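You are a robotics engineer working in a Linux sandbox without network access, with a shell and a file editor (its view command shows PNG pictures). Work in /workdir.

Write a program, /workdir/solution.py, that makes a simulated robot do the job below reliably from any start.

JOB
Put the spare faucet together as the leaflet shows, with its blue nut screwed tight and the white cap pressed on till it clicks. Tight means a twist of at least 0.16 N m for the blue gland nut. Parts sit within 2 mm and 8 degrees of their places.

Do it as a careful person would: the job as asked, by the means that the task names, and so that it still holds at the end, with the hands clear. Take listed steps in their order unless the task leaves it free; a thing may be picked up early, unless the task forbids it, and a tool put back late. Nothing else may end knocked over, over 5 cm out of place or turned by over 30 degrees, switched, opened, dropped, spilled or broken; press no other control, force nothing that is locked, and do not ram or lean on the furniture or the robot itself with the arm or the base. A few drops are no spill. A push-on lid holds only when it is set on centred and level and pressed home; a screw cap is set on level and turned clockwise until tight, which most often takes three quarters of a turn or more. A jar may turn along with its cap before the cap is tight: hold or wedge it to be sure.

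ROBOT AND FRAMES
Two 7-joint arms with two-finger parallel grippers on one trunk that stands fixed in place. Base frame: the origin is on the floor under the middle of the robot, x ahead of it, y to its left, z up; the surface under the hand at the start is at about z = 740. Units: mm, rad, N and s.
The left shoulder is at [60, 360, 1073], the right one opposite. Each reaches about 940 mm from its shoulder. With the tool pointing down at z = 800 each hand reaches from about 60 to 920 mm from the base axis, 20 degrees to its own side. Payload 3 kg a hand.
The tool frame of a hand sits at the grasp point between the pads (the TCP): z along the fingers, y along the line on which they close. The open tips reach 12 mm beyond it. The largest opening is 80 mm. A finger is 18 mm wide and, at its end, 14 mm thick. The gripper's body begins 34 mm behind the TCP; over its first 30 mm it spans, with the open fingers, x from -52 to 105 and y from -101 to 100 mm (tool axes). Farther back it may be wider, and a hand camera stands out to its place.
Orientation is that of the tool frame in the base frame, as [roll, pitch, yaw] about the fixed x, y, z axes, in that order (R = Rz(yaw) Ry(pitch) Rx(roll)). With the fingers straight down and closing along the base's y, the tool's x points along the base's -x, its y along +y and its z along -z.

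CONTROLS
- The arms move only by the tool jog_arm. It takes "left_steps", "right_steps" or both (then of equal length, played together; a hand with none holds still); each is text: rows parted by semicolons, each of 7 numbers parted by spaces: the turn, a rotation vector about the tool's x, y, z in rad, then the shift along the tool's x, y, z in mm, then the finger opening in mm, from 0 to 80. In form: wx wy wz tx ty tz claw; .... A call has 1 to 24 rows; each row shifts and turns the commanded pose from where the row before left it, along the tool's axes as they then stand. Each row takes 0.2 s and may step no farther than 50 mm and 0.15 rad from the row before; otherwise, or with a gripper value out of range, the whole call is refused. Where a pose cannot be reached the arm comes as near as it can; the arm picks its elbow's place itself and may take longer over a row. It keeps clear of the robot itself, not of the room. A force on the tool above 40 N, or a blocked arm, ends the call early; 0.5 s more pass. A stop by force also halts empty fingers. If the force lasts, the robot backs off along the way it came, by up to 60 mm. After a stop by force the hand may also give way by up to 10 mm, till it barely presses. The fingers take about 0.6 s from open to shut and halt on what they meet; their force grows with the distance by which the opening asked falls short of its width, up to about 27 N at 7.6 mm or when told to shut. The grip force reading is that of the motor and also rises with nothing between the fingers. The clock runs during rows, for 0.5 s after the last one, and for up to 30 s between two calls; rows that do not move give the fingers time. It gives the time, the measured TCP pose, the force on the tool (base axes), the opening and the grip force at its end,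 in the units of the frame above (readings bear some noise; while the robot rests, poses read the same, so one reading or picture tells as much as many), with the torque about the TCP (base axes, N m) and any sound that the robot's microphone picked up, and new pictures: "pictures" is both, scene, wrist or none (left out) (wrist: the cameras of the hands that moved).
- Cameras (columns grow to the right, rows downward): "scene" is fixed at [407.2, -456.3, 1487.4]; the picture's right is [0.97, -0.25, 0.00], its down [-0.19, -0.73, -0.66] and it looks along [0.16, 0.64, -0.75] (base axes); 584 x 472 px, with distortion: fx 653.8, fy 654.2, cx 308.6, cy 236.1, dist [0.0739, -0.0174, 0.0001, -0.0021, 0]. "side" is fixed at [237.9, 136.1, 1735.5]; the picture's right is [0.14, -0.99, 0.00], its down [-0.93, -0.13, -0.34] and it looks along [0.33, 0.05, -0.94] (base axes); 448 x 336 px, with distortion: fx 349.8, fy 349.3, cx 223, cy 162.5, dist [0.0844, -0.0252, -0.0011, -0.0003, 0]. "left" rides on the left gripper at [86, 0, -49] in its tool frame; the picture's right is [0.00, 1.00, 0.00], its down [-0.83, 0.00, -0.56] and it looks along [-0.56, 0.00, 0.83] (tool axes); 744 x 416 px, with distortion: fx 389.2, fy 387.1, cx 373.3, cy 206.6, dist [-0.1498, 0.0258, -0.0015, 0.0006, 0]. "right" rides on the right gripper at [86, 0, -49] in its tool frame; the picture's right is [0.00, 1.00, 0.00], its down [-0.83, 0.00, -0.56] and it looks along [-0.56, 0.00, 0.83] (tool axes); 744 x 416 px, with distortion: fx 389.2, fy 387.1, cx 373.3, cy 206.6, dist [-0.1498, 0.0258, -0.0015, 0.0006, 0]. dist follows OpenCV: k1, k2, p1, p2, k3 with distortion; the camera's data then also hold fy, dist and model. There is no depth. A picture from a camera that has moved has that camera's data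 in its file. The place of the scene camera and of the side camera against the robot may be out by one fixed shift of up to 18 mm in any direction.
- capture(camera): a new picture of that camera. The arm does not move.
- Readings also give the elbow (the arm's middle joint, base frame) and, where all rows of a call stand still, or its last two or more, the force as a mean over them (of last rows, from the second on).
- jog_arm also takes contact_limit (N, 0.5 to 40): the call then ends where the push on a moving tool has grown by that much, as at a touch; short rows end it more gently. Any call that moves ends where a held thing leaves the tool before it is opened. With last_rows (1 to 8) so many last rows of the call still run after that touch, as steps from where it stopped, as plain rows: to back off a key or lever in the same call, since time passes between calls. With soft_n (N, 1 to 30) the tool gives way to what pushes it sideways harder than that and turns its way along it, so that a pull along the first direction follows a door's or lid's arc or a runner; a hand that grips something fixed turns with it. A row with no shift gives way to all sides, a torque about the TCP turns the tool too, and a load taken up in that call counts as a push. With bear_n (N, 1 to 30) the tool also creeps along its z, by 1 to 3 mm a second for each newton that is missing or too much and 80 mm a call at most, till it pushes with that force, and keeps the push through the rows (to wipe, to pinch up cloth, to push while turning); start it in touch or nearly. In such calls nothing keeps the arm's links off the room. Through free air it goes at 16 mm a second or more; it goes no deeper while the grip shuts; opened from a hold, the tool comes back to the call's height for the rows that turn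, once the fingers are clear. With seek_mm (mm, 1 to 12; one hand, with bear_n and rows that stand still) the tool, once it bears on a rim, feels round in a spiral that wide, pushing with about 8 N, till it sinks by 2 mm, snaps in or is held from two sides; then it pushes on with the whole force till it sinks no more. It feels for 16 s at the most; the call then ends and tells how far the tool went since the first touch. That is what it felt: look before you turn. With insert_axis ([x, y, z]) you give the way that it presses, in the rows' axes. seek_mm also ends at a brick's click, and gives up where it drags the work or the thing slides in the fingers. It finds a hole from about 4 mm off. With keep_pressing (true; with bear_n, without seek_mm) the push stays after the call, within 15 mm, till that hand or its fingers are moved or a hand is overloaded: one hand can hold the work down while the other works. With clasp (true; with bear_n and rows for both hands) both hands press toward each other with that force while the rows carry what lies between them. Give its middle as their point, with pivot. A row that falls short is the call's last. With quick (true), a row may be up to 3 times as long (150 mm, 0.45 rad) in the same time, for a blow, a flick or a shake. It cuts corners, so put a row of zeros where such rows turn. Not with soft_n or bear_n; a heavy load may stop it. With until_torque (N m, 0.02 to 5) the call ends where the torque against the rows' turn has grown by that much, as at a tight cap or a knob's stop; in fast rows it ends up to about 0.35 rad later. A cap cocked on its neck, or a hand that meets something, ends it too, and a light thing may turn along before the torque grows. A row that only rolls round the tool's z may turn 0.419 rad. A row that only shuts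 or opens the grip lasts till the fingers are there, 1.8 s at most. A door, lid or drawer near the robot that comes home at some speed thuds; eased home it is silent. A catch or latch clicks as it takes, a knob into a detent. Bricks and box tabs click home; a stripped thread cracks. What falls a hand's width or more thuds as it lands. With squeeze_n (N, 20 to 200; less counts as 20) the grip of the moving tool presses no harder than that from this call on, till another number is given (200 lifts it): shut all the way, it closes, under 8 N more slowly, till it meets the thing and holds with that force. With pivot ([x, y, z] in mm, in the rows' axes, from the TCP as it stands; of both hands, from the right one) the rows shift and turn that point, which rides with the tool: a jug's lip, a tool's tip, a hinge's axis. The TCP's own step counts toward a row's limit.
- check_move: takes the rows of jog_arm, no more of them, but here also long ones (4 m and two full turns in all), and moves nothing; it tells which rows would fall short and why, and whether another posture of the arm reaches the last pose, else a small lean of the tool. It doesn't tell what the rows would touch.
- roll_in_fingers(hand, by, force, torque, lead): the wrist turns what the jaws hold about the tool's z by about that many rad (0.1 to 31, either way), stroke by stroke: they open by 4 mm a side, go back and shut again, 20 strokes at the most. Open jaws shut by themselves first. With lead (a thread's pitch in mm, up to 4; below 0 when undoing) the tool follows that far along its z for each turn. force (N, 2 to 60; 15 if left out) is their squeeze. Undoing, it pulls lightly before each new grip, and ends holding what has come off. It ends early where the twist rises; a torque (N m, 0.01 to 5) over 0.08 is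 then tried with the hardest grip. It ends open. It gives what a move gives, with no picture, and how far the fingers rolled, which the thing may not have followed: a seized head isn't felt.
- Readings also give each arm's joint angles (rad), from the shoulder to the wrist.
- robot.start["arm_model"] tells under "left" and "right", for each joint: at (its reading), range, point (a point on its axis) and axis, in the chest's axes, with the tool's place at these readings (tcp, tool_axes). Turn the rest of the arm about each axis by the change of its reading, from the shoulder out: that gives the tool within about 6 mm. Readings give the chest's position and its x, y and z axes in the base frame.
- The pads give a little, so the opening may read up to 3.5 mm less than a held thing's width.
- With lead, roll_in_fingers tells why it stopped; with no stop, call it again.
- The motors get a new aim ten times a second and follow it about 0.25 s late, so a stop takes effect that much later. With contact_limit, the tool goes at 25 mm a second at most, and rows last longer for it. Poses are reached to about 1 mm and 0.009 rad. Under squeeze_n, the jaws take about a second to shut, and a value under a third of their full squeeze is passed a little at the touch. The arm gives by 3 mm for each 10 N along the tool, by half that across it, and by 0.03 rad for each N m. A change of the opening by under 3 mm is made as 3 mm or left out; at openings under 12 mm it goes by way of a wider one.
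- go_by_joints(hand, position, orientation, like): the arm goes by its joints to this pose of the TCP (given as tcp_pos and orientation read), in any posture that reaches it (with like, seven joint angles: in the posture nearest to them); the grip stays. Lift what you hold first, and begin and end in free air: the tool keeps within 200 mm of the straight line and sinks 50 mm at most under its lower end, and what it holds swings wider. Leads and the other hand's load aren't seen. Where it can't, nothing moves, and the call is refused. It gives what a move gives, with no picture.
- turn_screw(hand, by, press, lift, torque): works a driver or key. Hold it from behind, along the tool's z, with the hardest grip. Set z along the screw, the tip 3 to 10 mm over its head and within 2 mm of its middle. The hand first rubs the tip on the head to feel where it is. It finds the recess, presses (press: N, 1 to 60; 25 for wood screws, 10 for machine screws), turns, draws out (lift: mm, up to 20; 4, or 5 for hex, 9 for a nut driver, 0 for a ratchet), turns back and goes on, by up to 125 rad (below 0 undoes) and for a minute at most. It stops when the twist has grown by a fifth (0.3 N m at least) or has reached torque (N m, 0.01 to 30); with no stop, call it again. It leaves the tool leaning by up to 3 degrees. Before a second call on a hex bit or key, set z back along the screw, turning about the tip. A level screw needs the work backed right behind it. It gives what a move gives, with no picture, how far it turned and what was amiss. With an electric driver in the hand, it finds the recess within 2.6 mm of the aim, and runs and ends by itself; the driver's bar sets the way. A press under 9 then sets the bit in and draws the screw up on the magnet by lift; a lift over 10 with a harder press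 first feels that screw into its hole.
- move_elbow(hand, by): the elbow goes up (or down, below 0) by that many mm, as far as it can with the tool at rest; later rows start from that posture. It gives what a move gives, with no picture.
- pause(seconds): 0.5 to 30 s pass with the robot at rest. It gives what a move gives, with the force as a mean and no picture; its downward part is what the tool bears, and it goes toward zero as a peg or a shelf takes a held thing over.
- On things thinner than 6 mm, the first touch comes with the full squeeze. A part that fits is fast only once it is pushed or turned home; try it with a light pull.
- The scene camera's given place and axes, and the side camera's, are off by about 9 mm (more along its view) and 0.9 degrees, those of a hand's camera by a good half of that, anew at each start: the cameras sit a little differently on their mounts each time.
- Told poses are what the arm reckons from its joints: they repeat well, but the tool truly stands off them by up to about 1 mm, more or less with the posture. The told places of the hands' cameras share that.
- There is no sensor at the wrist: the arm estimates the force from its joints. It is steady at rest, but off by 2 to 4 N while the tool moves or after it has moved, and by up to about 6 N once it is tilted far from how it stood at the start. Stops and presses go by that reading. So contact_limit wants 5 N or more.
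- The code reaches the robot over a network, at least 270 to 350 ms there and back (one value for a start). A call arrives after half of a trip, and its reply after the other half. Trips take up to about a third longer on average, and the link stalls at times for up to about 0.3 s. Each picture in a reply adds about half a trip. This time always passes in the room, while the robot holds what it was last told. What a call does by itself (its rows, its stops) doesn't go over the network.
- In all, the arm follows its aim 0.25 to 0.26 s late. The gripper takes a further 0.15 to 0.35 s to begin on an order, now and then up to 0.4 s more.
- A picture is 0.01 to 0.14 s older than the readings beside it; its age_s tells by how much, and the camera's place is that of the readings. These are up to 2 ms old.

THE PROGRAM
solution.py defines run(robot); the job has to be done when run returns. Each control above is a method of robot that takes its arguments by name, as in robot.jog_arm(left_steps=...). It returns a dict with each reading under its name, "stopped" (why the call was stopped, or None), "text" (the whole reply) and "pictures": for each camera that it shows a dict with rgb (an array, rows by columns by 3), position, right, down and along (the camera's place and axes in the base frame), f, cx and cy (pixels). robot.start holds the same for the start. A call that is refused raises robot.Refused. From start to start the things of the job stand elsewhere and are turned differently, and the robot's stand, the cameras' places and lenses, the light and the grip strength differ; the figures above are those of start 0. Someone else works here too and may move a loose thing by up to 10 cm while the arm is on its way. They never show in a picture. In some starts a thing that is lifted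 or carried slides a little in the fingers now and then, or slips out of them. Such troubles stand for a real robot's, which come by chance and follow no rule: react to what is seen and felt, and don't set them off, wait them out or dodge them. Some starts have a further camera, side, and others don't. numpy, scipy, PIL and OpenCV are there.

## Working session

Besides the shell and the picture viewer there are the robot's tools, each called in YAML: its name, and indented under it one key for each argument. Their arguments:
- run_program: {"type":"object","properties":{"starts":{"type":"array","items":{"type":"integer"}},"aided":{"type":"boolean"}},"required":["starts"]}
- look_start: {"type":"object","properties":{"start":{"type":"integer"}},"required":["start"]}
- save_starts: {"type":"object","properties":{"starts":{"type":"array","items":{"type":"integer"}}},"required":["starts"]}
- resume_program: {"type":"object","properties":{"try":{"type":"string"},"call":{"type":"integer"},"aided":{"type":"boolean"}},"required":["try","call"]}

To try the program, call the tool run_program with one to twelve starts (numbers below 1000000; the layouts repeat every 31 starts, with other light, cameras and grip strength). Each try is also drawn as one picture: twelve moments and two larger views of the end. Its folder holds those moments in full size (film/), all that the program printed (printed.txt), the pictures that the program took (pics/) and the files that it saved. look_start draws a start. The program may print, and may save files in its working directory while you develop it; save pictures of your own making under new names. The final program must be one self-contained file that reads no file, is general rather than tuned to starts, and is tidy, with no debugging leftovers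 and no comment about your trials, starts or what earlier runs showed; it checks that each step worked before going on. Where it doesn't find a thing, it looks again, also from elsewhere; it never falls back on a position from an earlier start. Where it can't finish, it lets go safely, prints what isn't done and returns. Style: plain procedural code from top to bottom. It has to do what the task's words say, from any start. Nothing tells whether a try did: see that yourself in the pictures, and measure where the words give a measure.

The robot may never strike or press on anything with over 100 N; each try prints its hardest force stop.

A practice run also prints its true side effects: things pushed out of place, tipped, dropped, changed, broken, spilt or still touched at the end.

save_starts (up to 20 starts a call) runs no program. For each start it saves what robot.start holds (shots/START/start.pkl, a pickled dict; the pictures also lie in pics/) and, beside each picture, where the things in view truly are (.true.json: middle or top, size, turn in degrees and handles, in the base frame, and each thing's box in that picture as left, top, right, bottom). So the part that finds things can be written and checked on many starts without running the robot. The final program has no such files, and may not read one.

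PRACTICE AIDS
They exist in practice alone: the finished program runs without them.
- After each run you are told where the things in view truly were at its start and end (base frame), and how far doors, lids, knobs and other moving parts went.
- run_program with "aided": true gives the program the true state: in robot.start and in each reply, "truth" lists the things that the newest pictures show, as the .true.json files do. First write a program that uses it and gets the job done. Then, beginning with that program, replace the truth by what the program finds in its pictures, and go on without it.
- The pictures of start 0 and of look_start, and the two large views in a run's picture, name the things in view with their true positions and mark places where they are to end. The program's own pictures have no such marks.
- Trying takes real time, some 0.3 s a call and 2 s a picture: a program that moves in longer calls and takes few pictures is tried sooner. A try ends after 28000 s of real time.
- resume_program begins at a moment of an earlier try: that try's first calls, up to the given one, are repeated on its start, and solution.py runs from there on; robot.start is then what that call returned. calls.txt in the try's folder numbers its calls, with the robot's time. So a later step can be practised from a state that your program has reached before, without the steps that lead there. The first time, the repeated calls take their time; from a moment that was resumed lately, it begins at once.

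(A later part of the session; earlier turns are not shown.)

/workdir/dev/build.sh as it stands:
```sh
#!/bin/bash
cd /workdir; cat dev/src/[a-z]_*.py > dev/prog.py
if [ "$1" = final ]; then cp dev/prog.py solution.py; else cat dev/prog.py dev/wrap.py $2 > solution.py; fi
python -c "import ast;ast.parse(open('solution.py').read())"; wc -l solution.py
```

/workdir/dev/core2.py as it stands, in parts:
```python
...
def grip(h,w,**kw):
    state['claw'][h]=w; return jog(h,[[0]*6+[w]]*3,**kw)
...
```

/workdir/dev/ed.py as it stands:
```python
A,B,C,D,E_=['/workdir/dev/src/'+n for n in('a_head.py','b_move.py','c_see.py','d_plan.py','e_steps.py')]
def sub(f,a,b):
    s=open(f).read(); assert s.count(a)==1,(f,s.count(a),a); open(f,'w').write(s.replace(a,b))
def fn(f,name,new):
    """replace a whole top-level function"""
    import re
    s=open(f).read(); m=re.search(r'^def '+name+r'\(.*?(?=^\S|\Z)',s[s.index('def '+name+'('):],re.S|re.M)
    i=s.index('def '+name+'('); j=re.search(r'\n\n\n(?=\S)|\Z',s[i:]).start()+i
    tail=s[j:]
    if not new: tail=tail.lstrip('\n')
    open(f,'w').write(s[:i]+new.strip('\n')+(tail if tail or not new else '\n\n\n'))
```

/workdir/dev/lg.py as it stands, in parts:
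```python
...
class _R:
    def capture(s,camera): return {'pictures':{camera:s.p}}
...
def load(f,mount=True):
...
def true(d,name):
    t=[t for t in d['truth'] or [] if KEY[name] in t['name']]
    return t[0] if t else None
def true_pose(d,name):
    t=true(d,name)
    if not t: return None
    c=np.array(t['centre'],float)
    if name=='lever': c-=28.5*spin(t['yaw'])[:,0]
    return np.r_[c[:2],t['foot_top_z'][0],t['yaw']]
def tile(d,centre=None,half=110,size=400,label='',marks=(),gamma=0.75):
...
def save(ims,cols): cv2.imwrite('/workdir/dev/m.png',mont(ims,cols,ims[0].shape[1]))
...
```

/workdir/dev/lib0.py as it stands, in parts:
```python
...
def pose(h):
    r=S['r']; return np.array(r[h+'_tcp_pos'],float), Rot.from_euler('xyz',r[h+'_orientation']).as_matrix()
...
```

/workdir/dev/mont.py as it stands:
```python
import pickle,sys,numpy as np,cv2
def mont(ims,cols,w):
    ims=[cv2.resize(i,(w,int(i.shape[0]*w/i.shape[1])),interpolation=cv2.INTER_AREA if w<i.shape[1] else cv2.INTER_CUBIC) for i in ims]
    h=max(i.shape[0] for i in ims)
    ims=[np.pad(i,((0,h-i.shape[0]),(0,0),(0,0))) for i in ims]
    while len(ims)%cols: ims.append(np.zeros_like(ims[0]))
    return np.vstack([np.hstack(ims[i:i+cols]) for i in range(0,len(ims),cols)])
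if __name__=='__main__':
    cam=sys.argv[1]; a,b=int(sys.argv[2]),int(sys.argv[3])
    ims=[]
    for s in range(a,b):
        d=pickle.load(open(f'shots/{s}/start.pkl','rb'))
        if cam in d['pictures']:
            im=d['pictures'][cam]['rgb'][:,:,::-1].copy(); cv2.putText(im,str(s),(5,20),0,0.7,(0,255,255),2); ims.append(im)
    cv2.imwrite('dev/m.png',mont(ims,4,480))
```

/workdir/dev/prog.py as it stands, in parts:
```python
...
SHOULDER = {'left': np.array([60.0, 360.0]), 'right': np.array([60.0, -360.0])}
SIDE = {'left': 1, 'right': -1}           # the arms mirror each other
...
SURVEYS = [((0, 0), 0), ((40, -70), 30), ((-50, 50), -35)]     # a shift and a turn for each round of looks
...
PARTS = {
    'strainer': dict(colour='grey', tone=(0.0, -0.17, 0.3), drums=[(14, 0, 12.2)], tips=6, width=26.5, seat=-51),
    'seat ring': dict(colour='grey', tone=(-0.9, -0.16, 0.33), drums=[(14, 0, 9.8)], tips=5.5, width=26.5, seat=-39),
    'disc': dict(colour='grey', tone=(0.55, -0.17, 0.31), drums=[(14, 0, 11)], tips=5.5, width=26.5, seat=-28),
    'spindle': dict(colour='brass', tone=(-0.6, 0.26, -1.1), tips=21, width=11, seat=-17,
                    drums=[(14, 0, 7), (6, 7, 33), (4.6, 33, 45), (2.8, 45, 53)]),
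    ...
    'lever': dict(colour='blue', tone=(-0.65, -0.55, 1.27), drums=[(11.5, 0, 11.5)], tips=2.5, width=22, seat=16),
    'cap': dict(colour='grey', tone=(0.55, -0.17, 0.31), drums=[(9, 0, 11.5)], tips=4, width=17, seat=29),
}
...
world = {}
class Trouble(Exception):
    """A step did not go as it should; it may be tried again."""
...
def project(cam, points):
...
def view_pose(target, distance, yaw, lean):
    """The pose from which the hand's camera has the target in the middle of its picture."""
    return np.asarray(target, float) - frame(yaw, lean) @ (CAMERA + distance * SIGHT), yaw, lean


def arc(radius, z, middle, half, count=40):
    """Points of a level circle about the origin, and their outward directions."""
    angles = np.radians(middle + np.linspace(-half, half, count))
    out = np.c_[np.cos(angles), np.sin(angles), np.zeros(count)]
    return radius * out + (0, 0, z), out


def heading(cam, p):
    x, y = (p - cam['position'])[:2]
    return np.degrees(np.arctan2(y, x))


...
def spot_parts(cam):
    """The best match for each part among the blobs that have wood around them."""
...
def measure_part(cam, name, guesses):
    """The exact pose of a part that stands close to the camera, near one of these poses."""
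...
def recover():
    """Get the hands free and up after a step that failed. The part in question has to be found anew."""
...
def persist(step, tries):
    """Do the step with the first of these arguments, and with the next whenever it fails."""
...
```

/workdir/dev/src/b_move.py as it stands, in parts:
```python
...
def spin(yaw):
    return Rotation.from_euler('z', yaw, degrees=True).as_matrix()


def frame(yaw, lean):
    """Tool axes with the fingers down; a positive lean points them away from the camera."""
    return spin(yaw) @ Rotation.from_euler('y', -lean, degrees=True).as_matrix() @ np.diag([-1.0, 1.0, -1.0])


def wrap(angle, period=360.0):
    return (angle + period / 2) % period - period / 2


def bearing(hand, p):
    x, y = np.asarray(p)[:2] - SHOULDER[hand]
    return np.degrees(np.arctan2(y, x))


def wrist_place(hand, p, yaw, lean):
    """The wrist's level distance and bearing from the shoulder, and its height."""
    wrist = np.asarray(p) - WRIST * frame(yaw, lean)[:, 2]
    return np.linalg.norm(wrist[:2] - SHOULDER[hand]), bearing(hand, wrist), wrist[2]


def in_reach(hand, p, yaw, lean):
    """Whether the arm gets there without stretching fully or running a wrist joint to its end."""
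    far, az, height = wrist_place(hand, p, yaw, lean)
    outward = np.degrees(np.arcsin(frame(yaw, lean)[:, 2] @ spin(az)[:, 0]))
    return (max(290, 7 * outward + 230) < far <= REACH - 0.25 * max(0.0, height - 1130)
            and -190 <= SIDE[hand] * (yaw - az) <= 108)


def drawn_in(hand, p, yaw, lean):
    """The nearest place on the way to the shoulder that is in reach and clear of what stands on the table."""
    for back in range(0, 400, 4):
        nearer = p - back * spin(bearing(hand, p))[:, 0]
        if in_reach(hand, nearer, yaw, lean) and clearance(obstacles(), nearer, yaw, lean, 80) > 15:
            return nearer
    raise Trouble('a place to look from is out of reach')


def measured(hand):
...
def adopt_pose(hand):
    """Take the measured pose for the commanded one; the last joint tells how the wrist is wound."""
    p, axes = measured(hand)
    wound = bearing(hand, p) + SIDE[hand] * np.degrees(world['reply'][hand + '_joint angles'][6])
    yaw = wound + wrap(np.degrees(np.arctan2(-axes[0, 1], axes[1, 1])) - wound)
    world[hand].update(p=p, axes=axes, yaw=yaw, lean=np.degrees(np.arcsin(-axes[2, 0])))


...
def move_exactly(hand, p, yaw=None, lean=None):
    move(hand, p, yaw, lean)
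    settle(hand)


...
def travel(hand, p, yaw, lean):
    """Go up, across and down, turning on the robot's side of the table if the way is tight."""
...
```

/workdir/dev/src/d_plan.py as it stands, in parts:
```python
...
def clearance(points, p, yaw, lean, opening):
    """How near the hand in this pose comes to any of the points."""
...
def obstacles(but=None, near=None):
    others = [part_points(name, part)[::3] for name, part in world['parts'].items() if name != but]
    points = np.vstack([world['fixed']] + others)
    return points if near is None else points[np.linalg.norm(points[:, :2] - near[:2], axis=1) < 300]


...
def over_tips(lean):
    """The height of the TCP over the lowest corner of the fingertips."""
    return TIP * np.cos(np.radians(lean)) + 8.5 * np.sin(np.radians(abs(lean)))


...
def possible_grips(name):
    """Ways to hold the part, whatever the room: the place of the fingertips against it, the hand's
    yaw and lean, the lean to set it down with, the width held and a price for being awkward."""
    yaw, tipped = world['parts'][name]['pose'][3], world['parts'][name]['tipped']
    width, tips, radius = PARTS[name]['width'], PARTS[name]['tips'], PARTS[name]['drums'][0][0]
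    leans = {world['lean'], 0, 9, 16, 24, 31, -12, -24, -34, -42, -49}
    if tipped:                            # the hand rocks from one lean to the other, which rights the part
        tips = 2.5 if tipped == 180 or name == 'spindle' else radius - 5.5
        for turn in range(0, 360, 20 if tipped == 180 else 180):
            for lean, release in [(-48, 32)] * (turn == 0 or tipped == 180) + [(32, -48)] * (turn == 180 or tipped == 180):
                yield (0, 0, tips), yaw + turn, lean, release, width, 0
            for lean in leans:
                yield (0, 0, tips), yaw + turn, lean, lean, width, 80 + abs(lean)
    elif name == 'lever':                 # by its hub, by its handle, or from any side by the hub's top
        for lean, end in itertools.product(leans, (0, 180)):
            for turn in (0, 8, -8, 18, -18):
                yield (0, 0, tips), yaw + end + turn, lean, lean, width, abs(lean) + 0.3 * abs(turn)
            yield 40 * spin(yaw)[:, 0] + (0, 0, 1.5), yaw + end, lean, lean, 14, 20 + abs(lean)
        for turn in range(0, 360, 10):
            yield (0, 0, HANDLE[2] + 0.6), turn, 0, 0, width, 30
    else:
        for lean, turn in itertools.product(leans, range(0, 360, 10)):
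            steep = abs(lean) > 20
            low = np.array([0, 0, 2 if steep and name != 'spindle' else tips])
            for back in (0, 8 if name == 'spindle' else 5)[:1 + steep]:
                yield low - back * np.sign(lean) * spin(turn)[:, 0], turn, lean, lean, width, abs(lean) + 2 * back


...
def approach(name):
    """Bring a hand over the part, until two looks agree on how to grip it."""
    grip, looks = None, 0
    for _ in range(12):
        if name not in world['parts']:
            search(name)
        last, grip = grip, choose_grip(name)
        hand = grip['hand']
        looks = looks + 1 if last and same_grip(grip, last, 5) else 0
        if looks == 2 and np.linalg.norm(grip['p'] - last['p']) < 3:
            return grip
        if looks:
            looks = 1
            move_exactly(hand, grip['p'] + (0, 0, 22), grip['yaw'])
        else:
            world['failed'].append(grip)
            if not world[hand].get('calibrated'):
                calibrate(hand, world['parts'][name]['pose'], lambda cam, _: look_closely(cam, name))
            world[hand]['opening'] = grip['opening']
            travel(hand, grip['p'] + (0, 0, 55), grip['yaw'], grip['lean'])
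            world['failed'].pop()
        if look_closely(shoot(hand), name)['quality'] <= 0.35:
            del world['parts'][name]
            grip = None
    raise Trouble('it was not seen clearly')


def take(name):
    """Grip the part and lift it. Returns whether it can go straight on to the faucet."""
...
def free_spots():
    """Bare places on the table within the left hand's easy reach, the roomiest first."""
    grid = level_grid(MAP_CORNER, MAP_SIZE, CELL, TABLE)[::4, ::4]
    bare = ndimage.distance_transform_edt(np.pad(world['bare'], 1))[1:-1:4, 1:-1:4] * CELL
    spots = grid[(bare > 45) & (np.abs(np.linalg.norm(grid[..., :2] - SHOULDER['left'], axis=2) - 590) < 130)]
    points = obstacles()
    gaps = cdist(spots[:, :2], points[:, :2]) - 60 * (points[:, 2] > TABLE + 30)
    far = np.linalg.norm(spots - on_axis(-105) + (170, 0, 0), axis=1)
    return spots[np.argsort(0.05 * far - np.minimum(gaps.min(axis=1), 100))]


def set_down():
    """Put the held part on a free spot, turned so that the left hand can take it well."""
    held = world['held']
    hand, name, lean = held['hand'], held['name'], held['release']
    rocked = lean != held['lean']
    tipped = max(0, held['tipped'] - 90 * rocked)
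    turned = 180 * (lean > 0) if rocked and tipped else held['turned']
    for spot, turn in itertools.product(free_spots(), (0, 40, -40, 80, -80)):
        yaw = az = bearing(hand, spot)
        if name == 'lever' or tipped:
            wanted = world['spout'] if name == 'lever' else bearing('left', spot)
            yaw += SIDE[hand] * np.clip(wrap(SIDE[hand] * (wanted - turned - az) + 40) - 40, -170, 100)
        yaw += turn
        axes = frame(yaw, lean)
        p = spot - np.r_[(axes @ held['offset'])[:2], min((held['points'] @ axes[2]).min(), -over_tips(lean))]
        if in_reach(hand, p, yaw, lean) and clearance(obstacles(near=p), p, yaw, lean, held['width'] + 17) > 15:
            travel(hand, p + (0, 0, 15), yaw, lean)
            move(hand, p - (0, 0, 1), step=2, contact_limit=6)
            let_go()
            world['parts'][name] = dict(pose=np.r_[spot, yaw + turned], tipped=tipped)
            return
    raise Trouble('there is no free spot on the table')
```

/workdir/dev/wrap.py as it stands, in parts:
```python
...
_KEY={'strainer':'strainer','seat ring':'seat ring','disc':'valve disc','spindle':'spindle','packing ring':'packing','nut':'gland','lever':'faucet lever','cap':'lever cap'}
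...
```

View /workdir/dev/m.png

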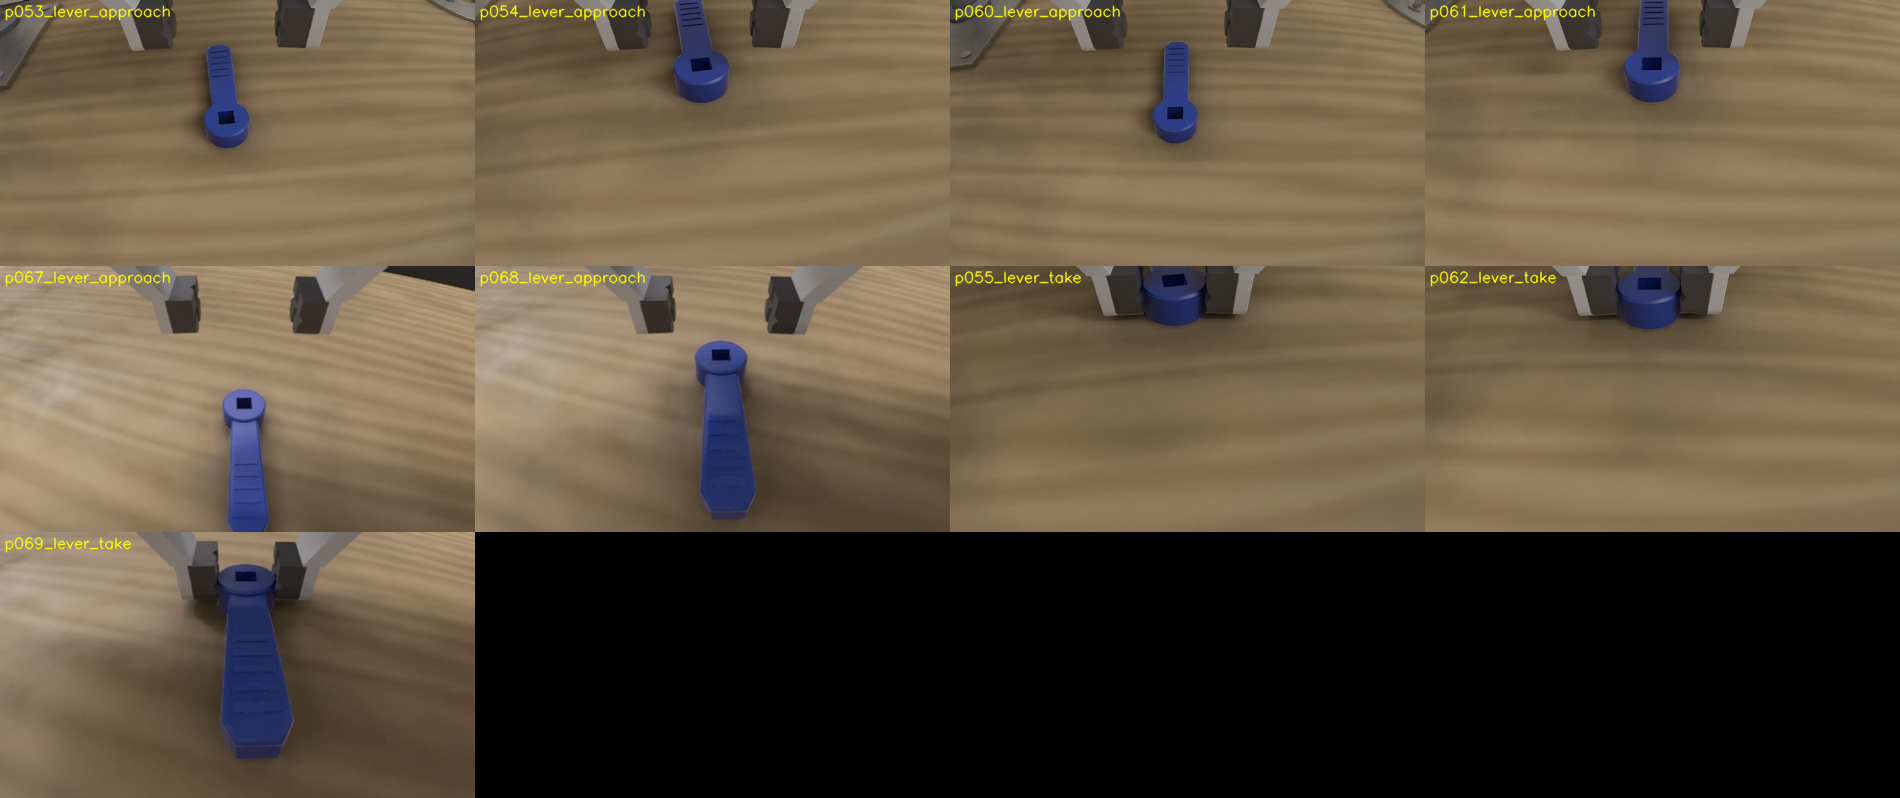

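```bash
cd /workdir && ls runs/035_start191 | grep nut_ | head -4; ls runs/035_start192 | grep lever_ | head -12; python - <<'EOF'
import sys; sys.path.insert(0,'dev')
from lg import *
ims=[]
for f in sorted(glob.glob('runs/035_start191/p*nut_approach*'))[:2]+sorted(glob.glob('runs/035_start192/p*lever_calibrate*')):
    d=load(f); n=d['name']; t=true_pose(d,n); cam=d['cam']
    s=measure_part(cam,n,[t]); print(os.path.basename(f),np.round(s['pose']-t,1),round(s['quality'],2),{k:(round(v['score'],2),np.round(v['pose']-t)) for k,v in spot_parts(cam).items() if k==n})
    ims.append(tile(d,size=630,label=os.path.basename(f),marks=[(s['edges'][0][s['edges'][2]>0],(0,0,255))]))
save(ims,3)
EOF
```

```text
p052_nut_approach.pkl
p053_nut_approach.pkl
p054_nut_approach.pkl
p055_nut_take.pkl
p047_lever_calibrate.pkl
p048_lever_calibrate.pkl
p049_lever_calibrate.pkl
p050_lever_calibrate.pkl
p051_lever_calibrate.pkl
p052_lever_calibrate.pkl
p053_lever_calibrate.pkl
p054_lever_approach.pkl
p055_lever_approach.pkl
p056_lever_take.pkl
p057_lever_approach.pkl
p058_lever_approach.pkl
p052_nut_approach.pkl [ 1.4 -0.3  0.   0. ] 1.0 {'nut': (np.float64(0.97), array([-0., -1.,  0., 63.]))}
p053_nut_approach.pkl [ 6.4 -1.   0.   0. ] 0.62 {'nut': (np.float64(0.68), array([-6.,  0.,  0., 63.]))}
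p047_lever_calibrate.pkl [2.5 1.5 0.  0.4] 0.94 {'lever': (np.float64(0.89), array([2., 1., 0., 0.]))}
p048_lever_calibrate.pkl [0.7 0.7 0.  0.7] 0.93 {'lever': (np.float64(0.86), array([-0.,  1.,  0.,  1.]))}
p049_lever_calibrate.pkl [-7.1 -4.4  0.  -0.6] 0.91 {'lever': (np.float64(0.8), array([-10.,  -5.,   0.,   1.]))}
p050_lever_calibrate.pkl [-1.2  0.4  0.   0.1] 0.75 {'lever': (np.float64(0.88), array([-0., -0.,  0., -2.]))}
p051_lever_calibrate.pkl [-0.3 -0.2  0.  -0.1] 0.78 {'lever': (np.float64(0.94), array([-0.,  1.,  0., -1.]))}
p052_lever_calibrate.pkl [ -6.4  -1.2   0.  -60.6] 0.41 {}
p053_lever_calibrate.pkl [ -5.   -1.7   0.  -21.4] 0.45 {}
```

View /workdir/dev/m.png

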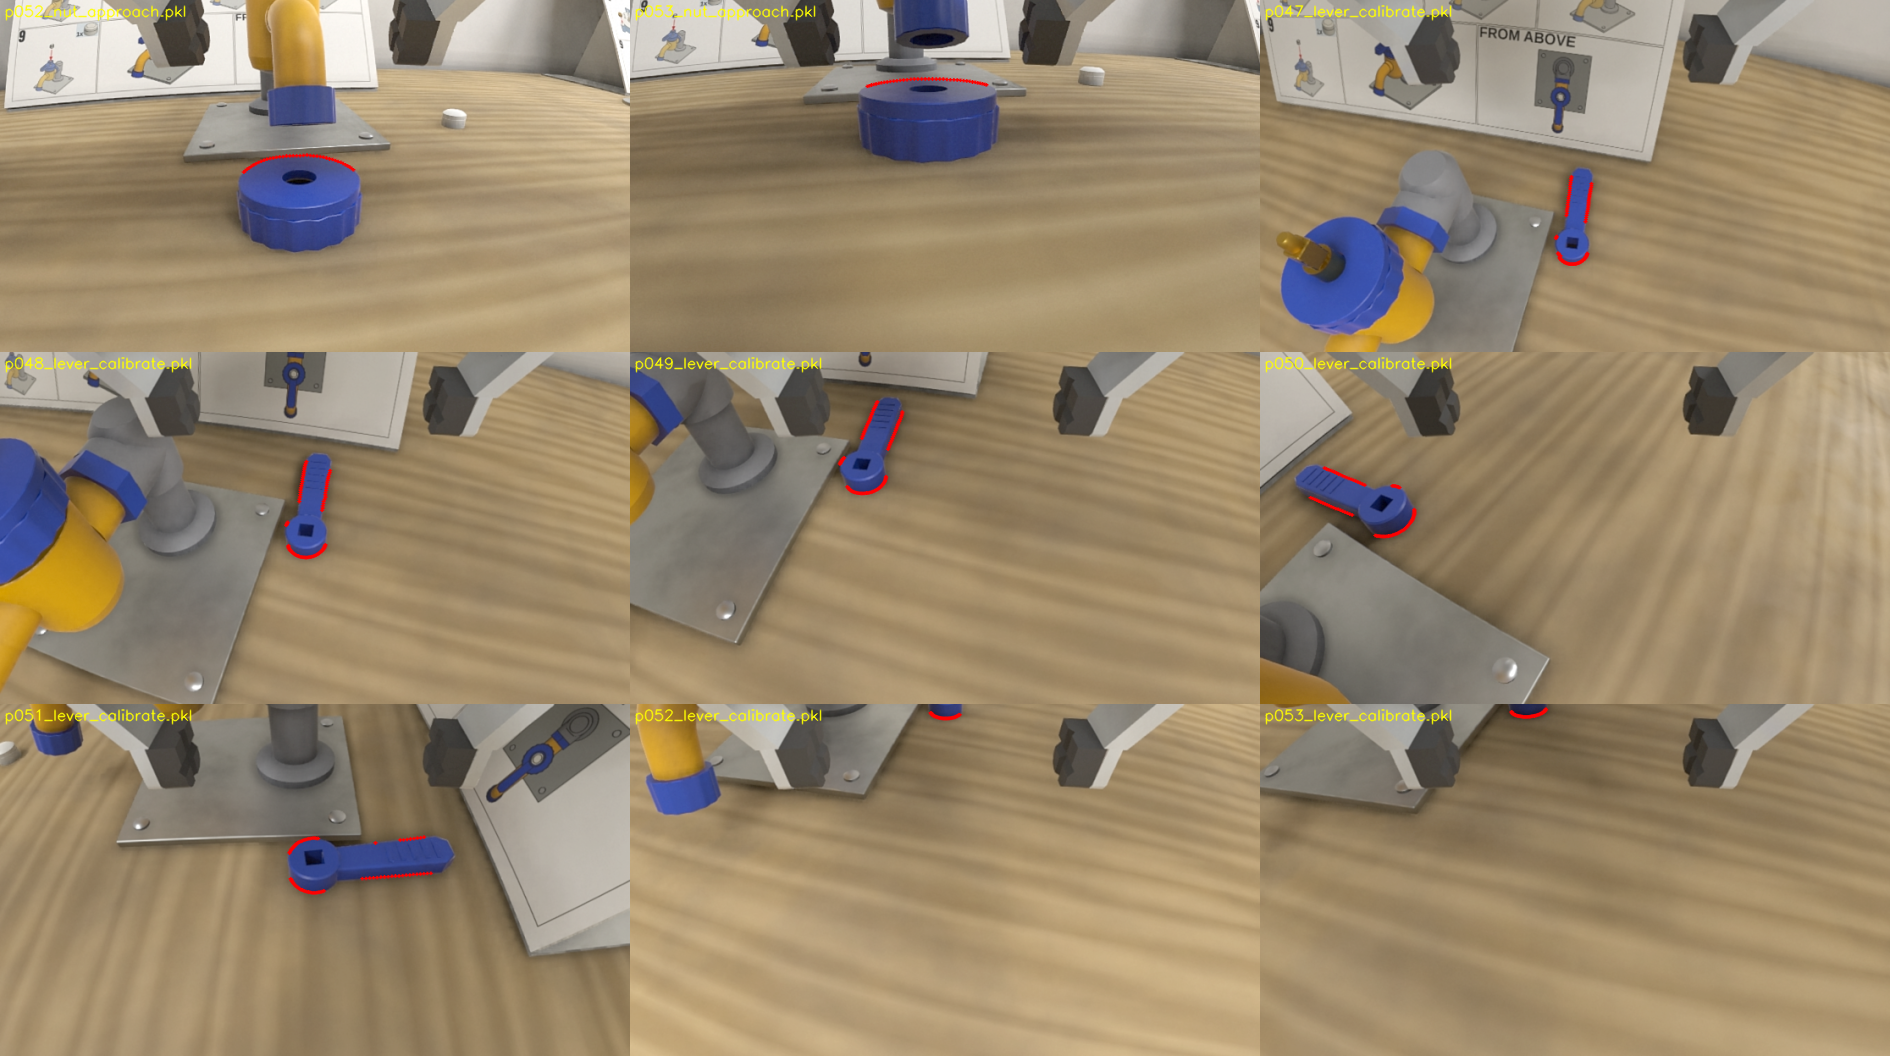

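```bash
cd /workdir && cat > /tmp/e.py <<'EOF'
import sys; sys.path.insert(0,'dev')
from ed import *
fn(B,'drawn_in','''def drawn_in(hand, p, yaw, lean):
    """The nearest place, higher or closer to the shoulder, that is in reach and clear of what stands on the table."""
    points = obstacles()
    for back, up in sorted(itertools.product(range(0, 400, 5), range(0, 120, 20)), key=lambda way: way[0] + 0.4 * way[1]):
        nearer = p + spin(bearing(hand, p)) @ (-back, 0, up)
        if in_reach(hand, nearer, yaw, lean) and clearance(points, nearer, yaw, lean, 80) > 15:
            return nearer
    raise Trouble('a place to look from is out of reach')
''')
sub(D,"- 590) < 130)]","- 630) < 100)]")
EOF
python /tmp/e.py && dev/build.sh
cat > dev/t_meas.py <<'EOF'
import sys; sys.path.insert(0,'dev')
from lg import *
import collections
orig=prog.top_outline
def both(name):
    o=orig(name)
    def outline(cam,pose):
        points,out,im,mix=o(cam,pose)
        if name=='lever': return points,out,im,mix
        r=PARTS[name]['drums'][0][0]; away=heading(cam,pose[:3])-pose[3]
        n,no=arc(r-BEV,0.5,away+180,60,30)
        return np.vstack([points,n]),np.vstack([out,no]),im,mix
    return outline
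BEV=0.3
res=collections.defaultdict(list)
for f in sorted(sum([glob.glob(f'runs/{a}*/p*approach*') for a in sys.argv[1:]],[])):
    d=load(f); n=d['name']; t=true_pose(d,n)
    if t is None or n=='lever' or true(d,n)['tilt']>3: continue
    g=d['world']['parts'][n]['pose']
    if np.linalg.norm(g[:2]-t[:2])>6: continue
    cam=d['cam']; el=np.degrees(np.arctan2(cam['position'][2]-750,np.linalg.norm(cam['position'][:2]-t[:2])))
    R=spin(heading(cam,t[:3]))[:2,:2]; row=[el]
    for o in (orig,both):
        prog.top_outline=o; s=prog.measure_part(cam,n,[g]); row+=[*((s['pose']-t)[:2]@R),s['quality']]
    res[n].append(row)
for n,r in res.items():
    r=np.array(r)
    for nm,k in (('low',r[:,0]<30),('high',r[:,0]>=30)):
        if k.any(): print(f'{n:13s}{nm:5s}',k.sum(),'mean',np.round(r[k].mean(0),2),'sd',np.round(r[k].std(0),2),'max',np.round(np.abs(r[k]).max(0)[[1,4]],1))
EOF
python dev/t_meas.py 031 033 034 035
```

```text
1244 solution.py
strainer     high  24 mean [ 4.732e+01  1.000e-02 -2.800e-01  1.000e+00  2.800e-01 -2.600e-01
  5.900e-01] sd [5.05 0.47 0.42 0.   1.43 0.42 0.07] max [1.1 6.8]
seat ring    low   1 mean [17.18  3.37 -0.84  1.    0.61 -1.01  0.41] sd [0. 0. 0. 0. 0. 0. 0.] max [3.4 0.6]
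seat ring    high  29 mean [4.668e+01 1.300e-01 1.000e-02 1.000e+00 2.300e-01 1.000e-02 9.700e-01] sd [5.66 0.57 0.45 0.   0.49 0.44 0.06] max [1.4 1.2]
disc         low   4 mean [15.23  0.54  0.34  1.    0.83  0.45  0.98] sd [0.17 0.43 0.11 0.   0.3  0.08 0.02] max [1.  1.2]
disc         high  37 mean [49.35 -0.51  0.17  1.   -0.38  0.19  0.94] sd [14.01  0.5   0.37  0.02  0.5   0.38  0.12] max [1.3 1.2]
spindle      low   2 mean [29.1   1.53  0.16  0.85  1.65  0.15  0.89] sd [0.89 0.14 0.71 0.15 0.21 0.67 0.11] max [1.7 1.9]
spindle      high  27 mean [48.91 -0.17 -0.08  0.9   0.37 -0.09  0.81] sd [6.14 0.5  0.42 0.12 0.51 0.35 0.08] max [1.1 1.4]
packing ring high  27 mean [5.117e+01 1.000e-02 3.000e-02 1.000e+00 2.000e-02 1.000e-02 1.000e+00] sd [9.88 0.54 0.49 0.01 0.53 0.5  0.01] max [1.5 1.4]
nut          low   4 mean [21.35  3.48 -0.2   0.82 -0.69 -0.52  0.36] sd [7.2  2.06 0.04 0.18 0.26 0.22 0.04] max [6.5 1. ]
nut          high  20 mean [47.49  0.5  -0.07  0.99 -0.25 -0.2   0.4 ] sd [5.15 0.53 0.45 0.03 0.6  0.53 0.13] max [1.7 1.3]
cap          high  18 mean [46.22 -1.61 -0.07  0.98 -1.27 -0.1   0.71] sd [5.43 0.54 0.37 0.06 0.56 0.37 0.18] max [2.5 2.4]
```

```bash
cd /workdir && cat > /tmp/e.py <<'EOF'
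import sys; sys.path.insert(0,'dev')
from ed import *
sub(A,"drums=[(9, 0, 11.5)], tips=4","drums=[(9, 0, 10), (7, 10, 11.5)], tips=4")
sub(D,"move_exactly(hand, grip['p'] + (0, 0, 22), grip['yaw'])\n        else","move_exactly(hand, grip['p'] + (0, 0, 22 + max(0, grip['lean'])), grip['yaw'])\n        else")
sub(D,'''    if tipped:                            # the hand rocks from one lean to the other, which rights the part
        tips = 2.5 if tipped == 180 or name == 'spindle' else radius - 5.5
        for turn in range(0, 360, 20 if tipped == 180 else 180):
            for lean, release in [(-48, 32)] * (turn == 0 or tipped == 180) + [(32, -48)] * (turn == 180 or tipped == 180):
                yield (0, 0, tips), yaw + turn, lean, release, width, 0
            for lean in leans:
                yield (0, 0, tips), yaw + turn, lean, lean, width, 80 + abs(lean)
''','''    if tipped:                            # the hand rocks from one lean to another, which turns the part over
        tips = max(2, radius - 9) if tipped == 90 and name != 'spindle' else 2
        if name == 'lever':
            rocks = [(0, 32, -80)]
        elif tipped == 90:
            rocks = [(0, -48, 32), (180, 32, -48)]
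        else:
            rocks = [(turn, *ends) for turn in range(0, 360, 20) for ends in [(-48, 32), (32, -48)]]
        for turn, lean, release in rocks:
            yield (0, 0, tips), yaw + turn, lean, release, width, 0
        for turn, lean in itertools.product({0, 180} | {rock[0] for rock in rocks}, leans):
            yield (0, 0, tips), yaw + turn, lean, lean, width, 80 + abs(lean)
''')
sub(D,'''    rocked = lean != held['lean']
    tipped = max(0, held['tipped'] - 90 * rocked)
    turned = 180 * (lean > 0) if rocked and tipped else held['turned']
    for spot, turn in itertools.product(free_spots(), (0, 40, -40, 80, -80)):
        yaw = az = bearing(hand, spot)
        if name == 'lever' or tipped:
            wanted = world['spout'] if name == 'lever' else bearing('left', spot)
            yaw += SIDE[hand] * np.clip(wrap(SIDE[hand] * (wanted - turned - az) + 40) - 40, -170, 100)
        yaw += turn
        axes = frame(yaw, lean)
        p = spot - np.r_[(axes @ held['offset'])[:2], min((held['points'] @ axes[2]).min(), -over_tips(lean))]
        if in_reach(hand, p, yaw, lean) and clearance(obstacles(near=p), p, yaw, lean, held['width'] + 17) > 15:
''','''    tipped, turned = held['tipped'], held['turned']
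    if lean != held['lean']:
        tipped, turned = 0 if name == 'lever' else tipped - 90, 180 * (lean < 0)
    for spot, turn in itertools.product(free_spots(), (0, 40, -40, 80, -80)):
        yaw = az = bearing(hand, spot)
        if lean < -60:
            yaw -= 90 * SIDE[hand]
        elif name == 'lever' or tipped:
            wanted = bearing('left', spot) if tipped else world['spout']
            yaw += SIDE[hand] * np.clip(wrap(SIDE[hand] * (wanted - turned - az) + 40) - 40, -170, 100)
        yaw += turn
        axes = frame(yaw, lean)
        p = spot - np.r_[(axes @ held['offset'])[:2], min((held['points'] @ axes[2]).min(), -over_tips(lean))]
        if (in_reach(hand, p, yaw, lean) and wrist_place(hand, p, yaw, lean)[0] > 450
                and clearance(obstacles(near=p), p, yaw, lean, held['width'] + 17) > 15):
''')
EOF
python /tmp/e.py
cat > /tmp/x.py <<'EOF'

def _truth(name):
    r=world['robot'].capture(camera='left')
    t=[t for t in r['truth'] if _KEY[name] in t['name']]
    return t[0] if t else None
def gallery(name):
    c=world['parts'][name]['pose'][:3]; az=bearing('left',c); world['left']['opening']=PARTS[name]['width']+17
    for dist,turn,lean in [(400,0,-10),(250,-60,0),(150,40,0),(130,-100,0),(110,-20,-20)]:
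        p,yaw,lean=view_pose(c,dist,az+turn,lean)
        try: travel('left',drawn_in('left',p,yaw,lean),yaw,lean)
        except Trouble as e: print(e); continue
        t=_truth(name)
    print('   TRUE',name,world['parts'][name]['tipped'],np.round(world['parts'][name]['pose']),t and (t['centre'],t['yaw'],t['tilt']))
    if t and name not in('spindle','lever'): world['parts'][name]['pose'][:2]=t['centre'][:2]
    if t and name=='lever': world['parts'][name]['pose'][[0,1,3]]=[*(np.array(t['centre'][:2])-28.5*spin(t['yaw'])[:2,0]),t['yaw']]
def look_closely(cam,name): return dict(quality=1)
def _run(robot):
    world.clear()
    world.update(robot=robot, reply=robot.start, parts={}, todo=list(PARTS), failed=[], fixed=np.zeros((0, 3)), brought=None, screwed=0.0)
    for hand in SHOULDER:
        world[hand] = dict(opening=80.0, mount=np.zeros(6)); adopt_pose(hand)
    persist(prepare, SURVEYS)
    for name in ['lever','cap','nut','strainer','disc','seat ring','packing ring','spindle']:
        world['todo']=[name]+[n for n in PARTS if n!=name]
        part=world['parts'][name]; gallery(name)
        part['tipped']=180
        try:
            for k in range(1 if name in('lever','spindle','seat ring','packing ring') else 2):
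                if name=='spindle':
                    PARTS['spindle']['x']=1
                    _pg=possible_grips
                    globals()['possible_grips']=lambda n:[((0,0,21),t,-48,32,11,0) for t in range(0,360,20)]
                take(name); set_down(); gallery(name)
        except Trouble as e: print('TROUBLE',e); recover()
EOF
dev/build.sh dev /tmp/x.py
```

```text
1286 solution.py
```

run_program:
  starts: [217]
  aided: true

```text
start 217: the program ran to its end; ended at 1312 s after 776 calls; force stops 0; side effects: none; picture: runs/036_start217/film.png
truly, at the start (base frame, mm): steel strainer cup middle [523.0, 339.0, 746.0], turned 26.0 degrees; black seat ring middle [761.0, 17.0, 745.0], turned -22.0 degrees; white valve disc middle [453.0, 209.0, 745.0], turned 14.0 degrees; brass spindle middle [549.0, -76.0, 766.0], turned 70.0 degrees; red packing ring middle [622.0, 95.0, 745.0], turned 74.0 degrees; blue faucet lever middle [670.0, 246.0, 746.0], turned 32.0 degrees; blue gland nut middle [587.0, 8.0, 748.0], turned 95.0 degrees; white lever cap middle [723.0, 469.0, 746.0], turned 109.0 degrees
truly, at the end (base frame, mm): steel strainer cup middle [592.0, 473.0, 754.0], turned -79.0 degrees; black seat ring middle [442.0, -238.0, 753.0], turned 82.0 degrees; white valve disc middle [384.0, -130.0, 745.0], turned 89.0 degrees; brass spindle middle [605.0, -70.0, 749.0], turned 105.0 degrees; red packing ring middle [693.0, -13.0, 754.0], turned -24.0 degrees; blue faucet lever middle [666.0, 301.0, 746.0], turned 41.0 degrees; blue gland nut middle [640.0, 351.0, 763.0], turned -50.0 degrees; white lever cap middle [599.0, 622.0, 746.0], turned 2.0 degrees; fan wheel middle [620.0, -360.0, 761.0], turned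 -90.0 degrees; blower side plate middle [787.0, -359.0, 765.0], turned -70.0 degrees
t 180.0 20
prepared [719.45 169.75 845.  ] [-0.2  1.5 -1.4] lean 0.0 missing []
   TRUE lever 0 [644. 233. 740.  33.] ([670.0, 246.0, 746.0], 32.0, 0)
TROUBLE no hand can get at it
   TRUE cap 0 [722. 470. 740.   0.] ([723.0, 469.0, 746.0], 109.0, 0)
  plan cap l 0 32 relay -48 w17  723 469 0 180
   ~heard thud 199.0
   ~stop 199.0 stopped in row 6 (left hand): the held thing left the tool; the commanded pose is now the measured one [666.8, 387.7, 925.2] 0.0
TROUBLE stopped in row 6 (left hand): the held thing left the tool; the commanded pose is now the measured one
   TRUE nut 0 [585.   8. 740.   0.] ([587.0, 8.0, 748.0], 95.0, 0)
  plan nut l -40 32 relay -48 w43.7  587 8 0 180
   TRUE nut 90 [650. 360. 740.  50.] ([627.0, 334.0, 749.0], -85.0, 180)
  plan nut l 50 -48 relay 32 w43.7  627 334 50 90
   TRUE nut 0 [650. 360. 740.  40.] ([640.0, 351.0, 763.0], -50.0, 90)
   TRUE strainer 0 [522. 340. 740.   0.] ([523.0, 339.0, 746.0], 26.0, 0)
  plan strainer l -40 32 relay -48 w26.5  523 339 0 180
   TRUE strainer 90 [590. 480. 740.  63.] ([579.0, 476.0, 754.0], -31.0, 90)
  plan strainer l 63 0 relay 0.0 w26.5  579 476 63 90
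   TRUE strainer 90 [590. 480. 740.  13.] ([592.0, 473.0, 754.0], -79.0, 90)
   TRUE disc 0 [452. 208. 740.   0.] ([453.0, 209.0, 745.0], 14.0, 0)
  plan disc l -20 -48 relay 32 w26.5  453 209 0 180
   TRUE disc 90 [ 390. -140.  740.  -57.] ([388.0, -136.0, 754.0], 34.0, 90)
  plan disc l -57 -48 relay 32 w26.5  388 -136 -57 90
   TRUE disc 0 [ 390. -140.  740.  -57.] ([384.0, -130.0, 745.0], 89.0, 180)
   TRUE seat ring 0 [760.  18. 740.   0.] ([761.0, 17.0, 745.0], -22.0, 0)
  plan seat ring l 0 32 relay -48 w26.5  761 17 0 180
   TRUE seat ring 90 [ 450. -240.  740.   -7.] ([442.0, -238.0, 753.0], 82.0, 90)
   TRUE packing ring 0 [620.  96. 740.   0.] ([622.0, 95.0, 745.0], 74.0, 0)
  plan packing ring l 20 32 relay -48 w26.5  622 95 0 180
   TRUE packing ring 90 [690.   0. 740.  60.] ([693.0, -13.0, 754.0], -24.0, 92)
   TRUE spindle 0 [547. -75. 740.   0.] ([549.0, -76.0, 766.0], 70.0, 0)
  plan spindle l -80 -48 relay 32 w11  547 -75 0 180
   ~stop 1308.6 stopped in row 5 (left hand): the held thing left the tool; the commanded pose is now the measured one [547.4, -73.8, 914.5] 0.0
TROUBLE stopped in row 5 (left hand): the held thing left the tool; the commanded pose is now the measured one
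END 33 elbow (446, 189.6) q7 2.58 cpu 22 pics 122 todo ['spindle', 'strainer', 'seat ring', 'disc', 'packing ring', 'nut', 'lever', 'cap']
```

```bash
cd /workdir && cat > dev/t_gal.py <<'EOF'
import sys; sys.path.insert(0,'dev')
from lg import *
run=glob.glob(f'runs/{sys.argv[1]}*')[0]; ims=[]; seen={}
for f in sorted(glob.glob(run+'/p*_truth*')):
    d=load(f); n=d['name']; t=true(d,n)
    if not t: continue
    if n not in sys.argv[2:]: continue
    c=project(d['cam'],np.array(t['centre'],float)); dist=np.linalg.norm(d['cam']['position']-t['centre'])
    ims.append(tile(d,c,half=389*(45 if n in('lever','spindle','nut') else 28)/dist,size=190,label=f"{d['n']} t{t['tilt']} y{t['yaw']:.0f}"))
save(ims,10)
EOF
python dev/t_gal.py 036 nut strainer disc 'seat ring' 'packing ring' cap
```

```text
Traceback (most recent call last):
  File "/workdir/dev/t_gal.py", line 10, in <module>
    save(ims,10)
    ~~~~^^^^^^^^
  File "/workdir/dev/lg.py", line 40, in save
    def save(ims,cols): cv2.imwrite('/workdir/dev/m.png',mont(ims,cols,ims[0].shape[1]))
                                                                       ~~~^^^
IndexError: list index out of range
```

View /workdir/dev/m.png

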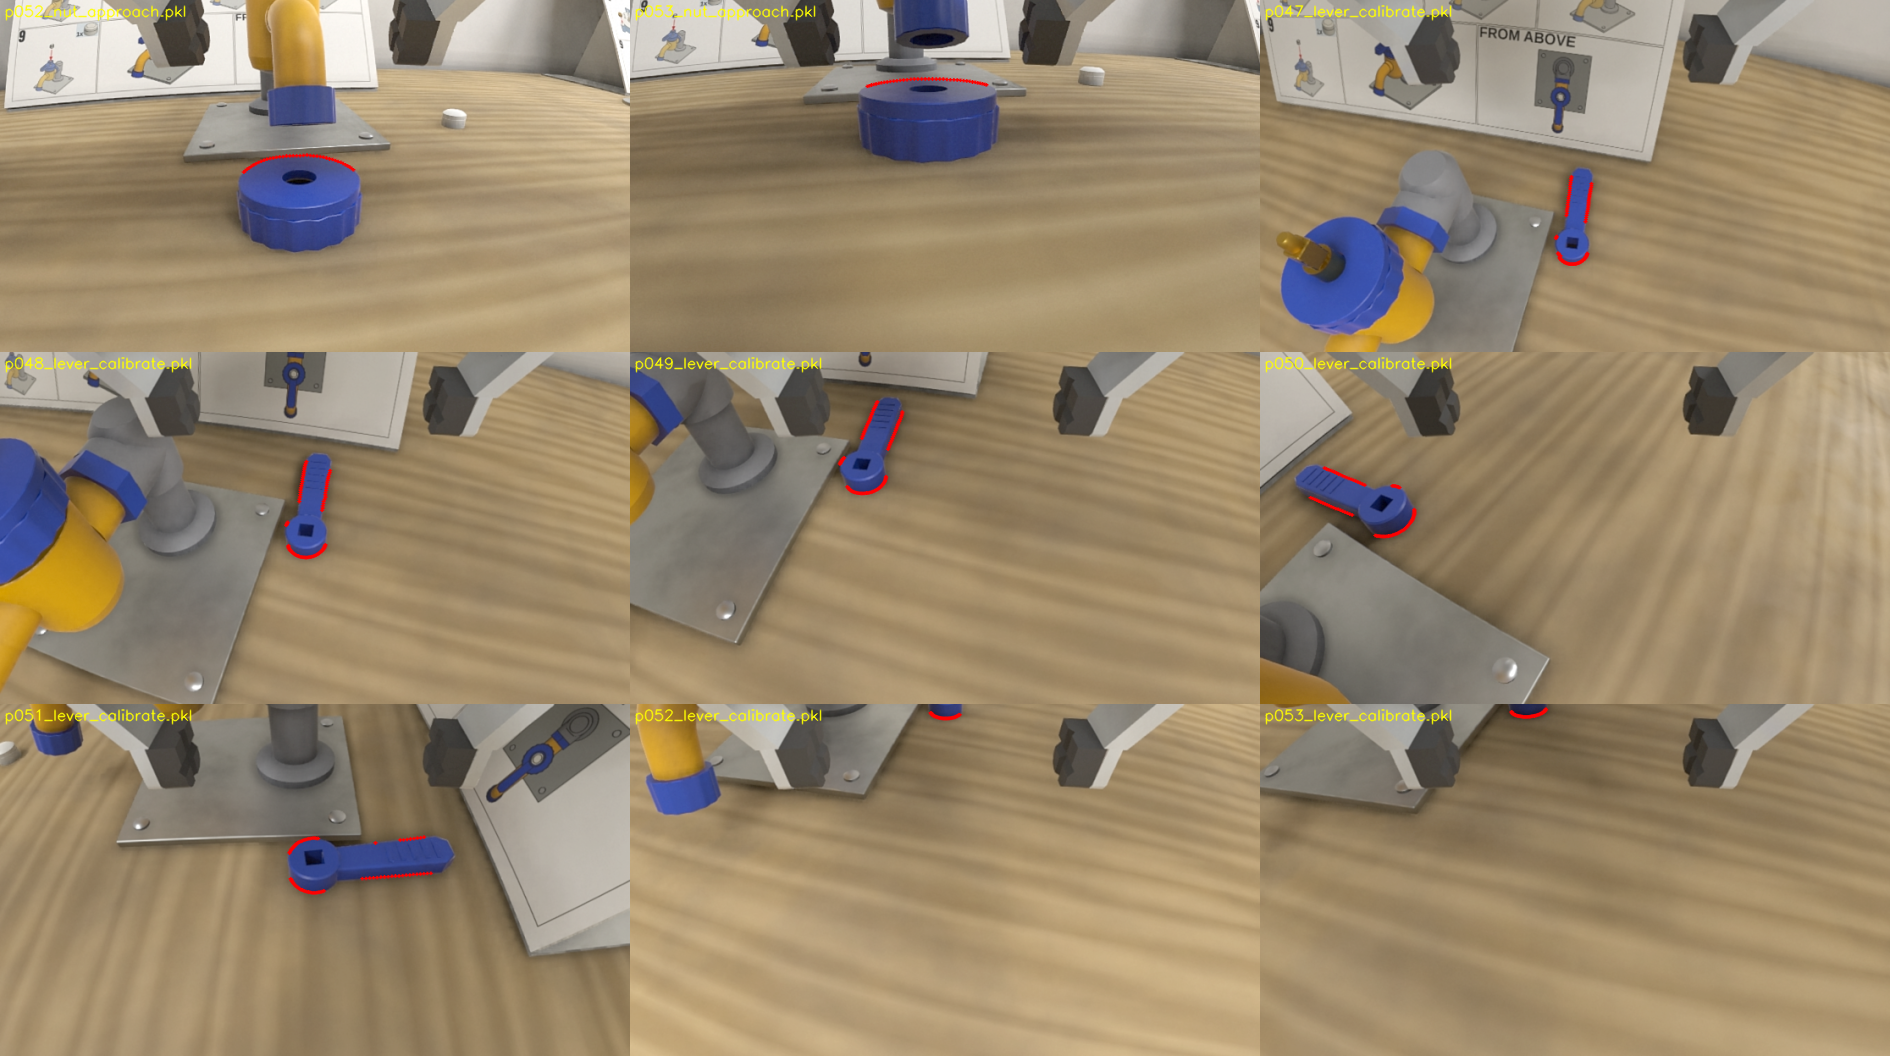

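```bash
cd /workdir && sed -i "s#/p\*_truth\*#/p*gallery*#" dev/t_gal.py && python dev/t_gal.py 036 nut strainer disc 'seat ring' 'packing ring' cap
```

```text
(no output)
```

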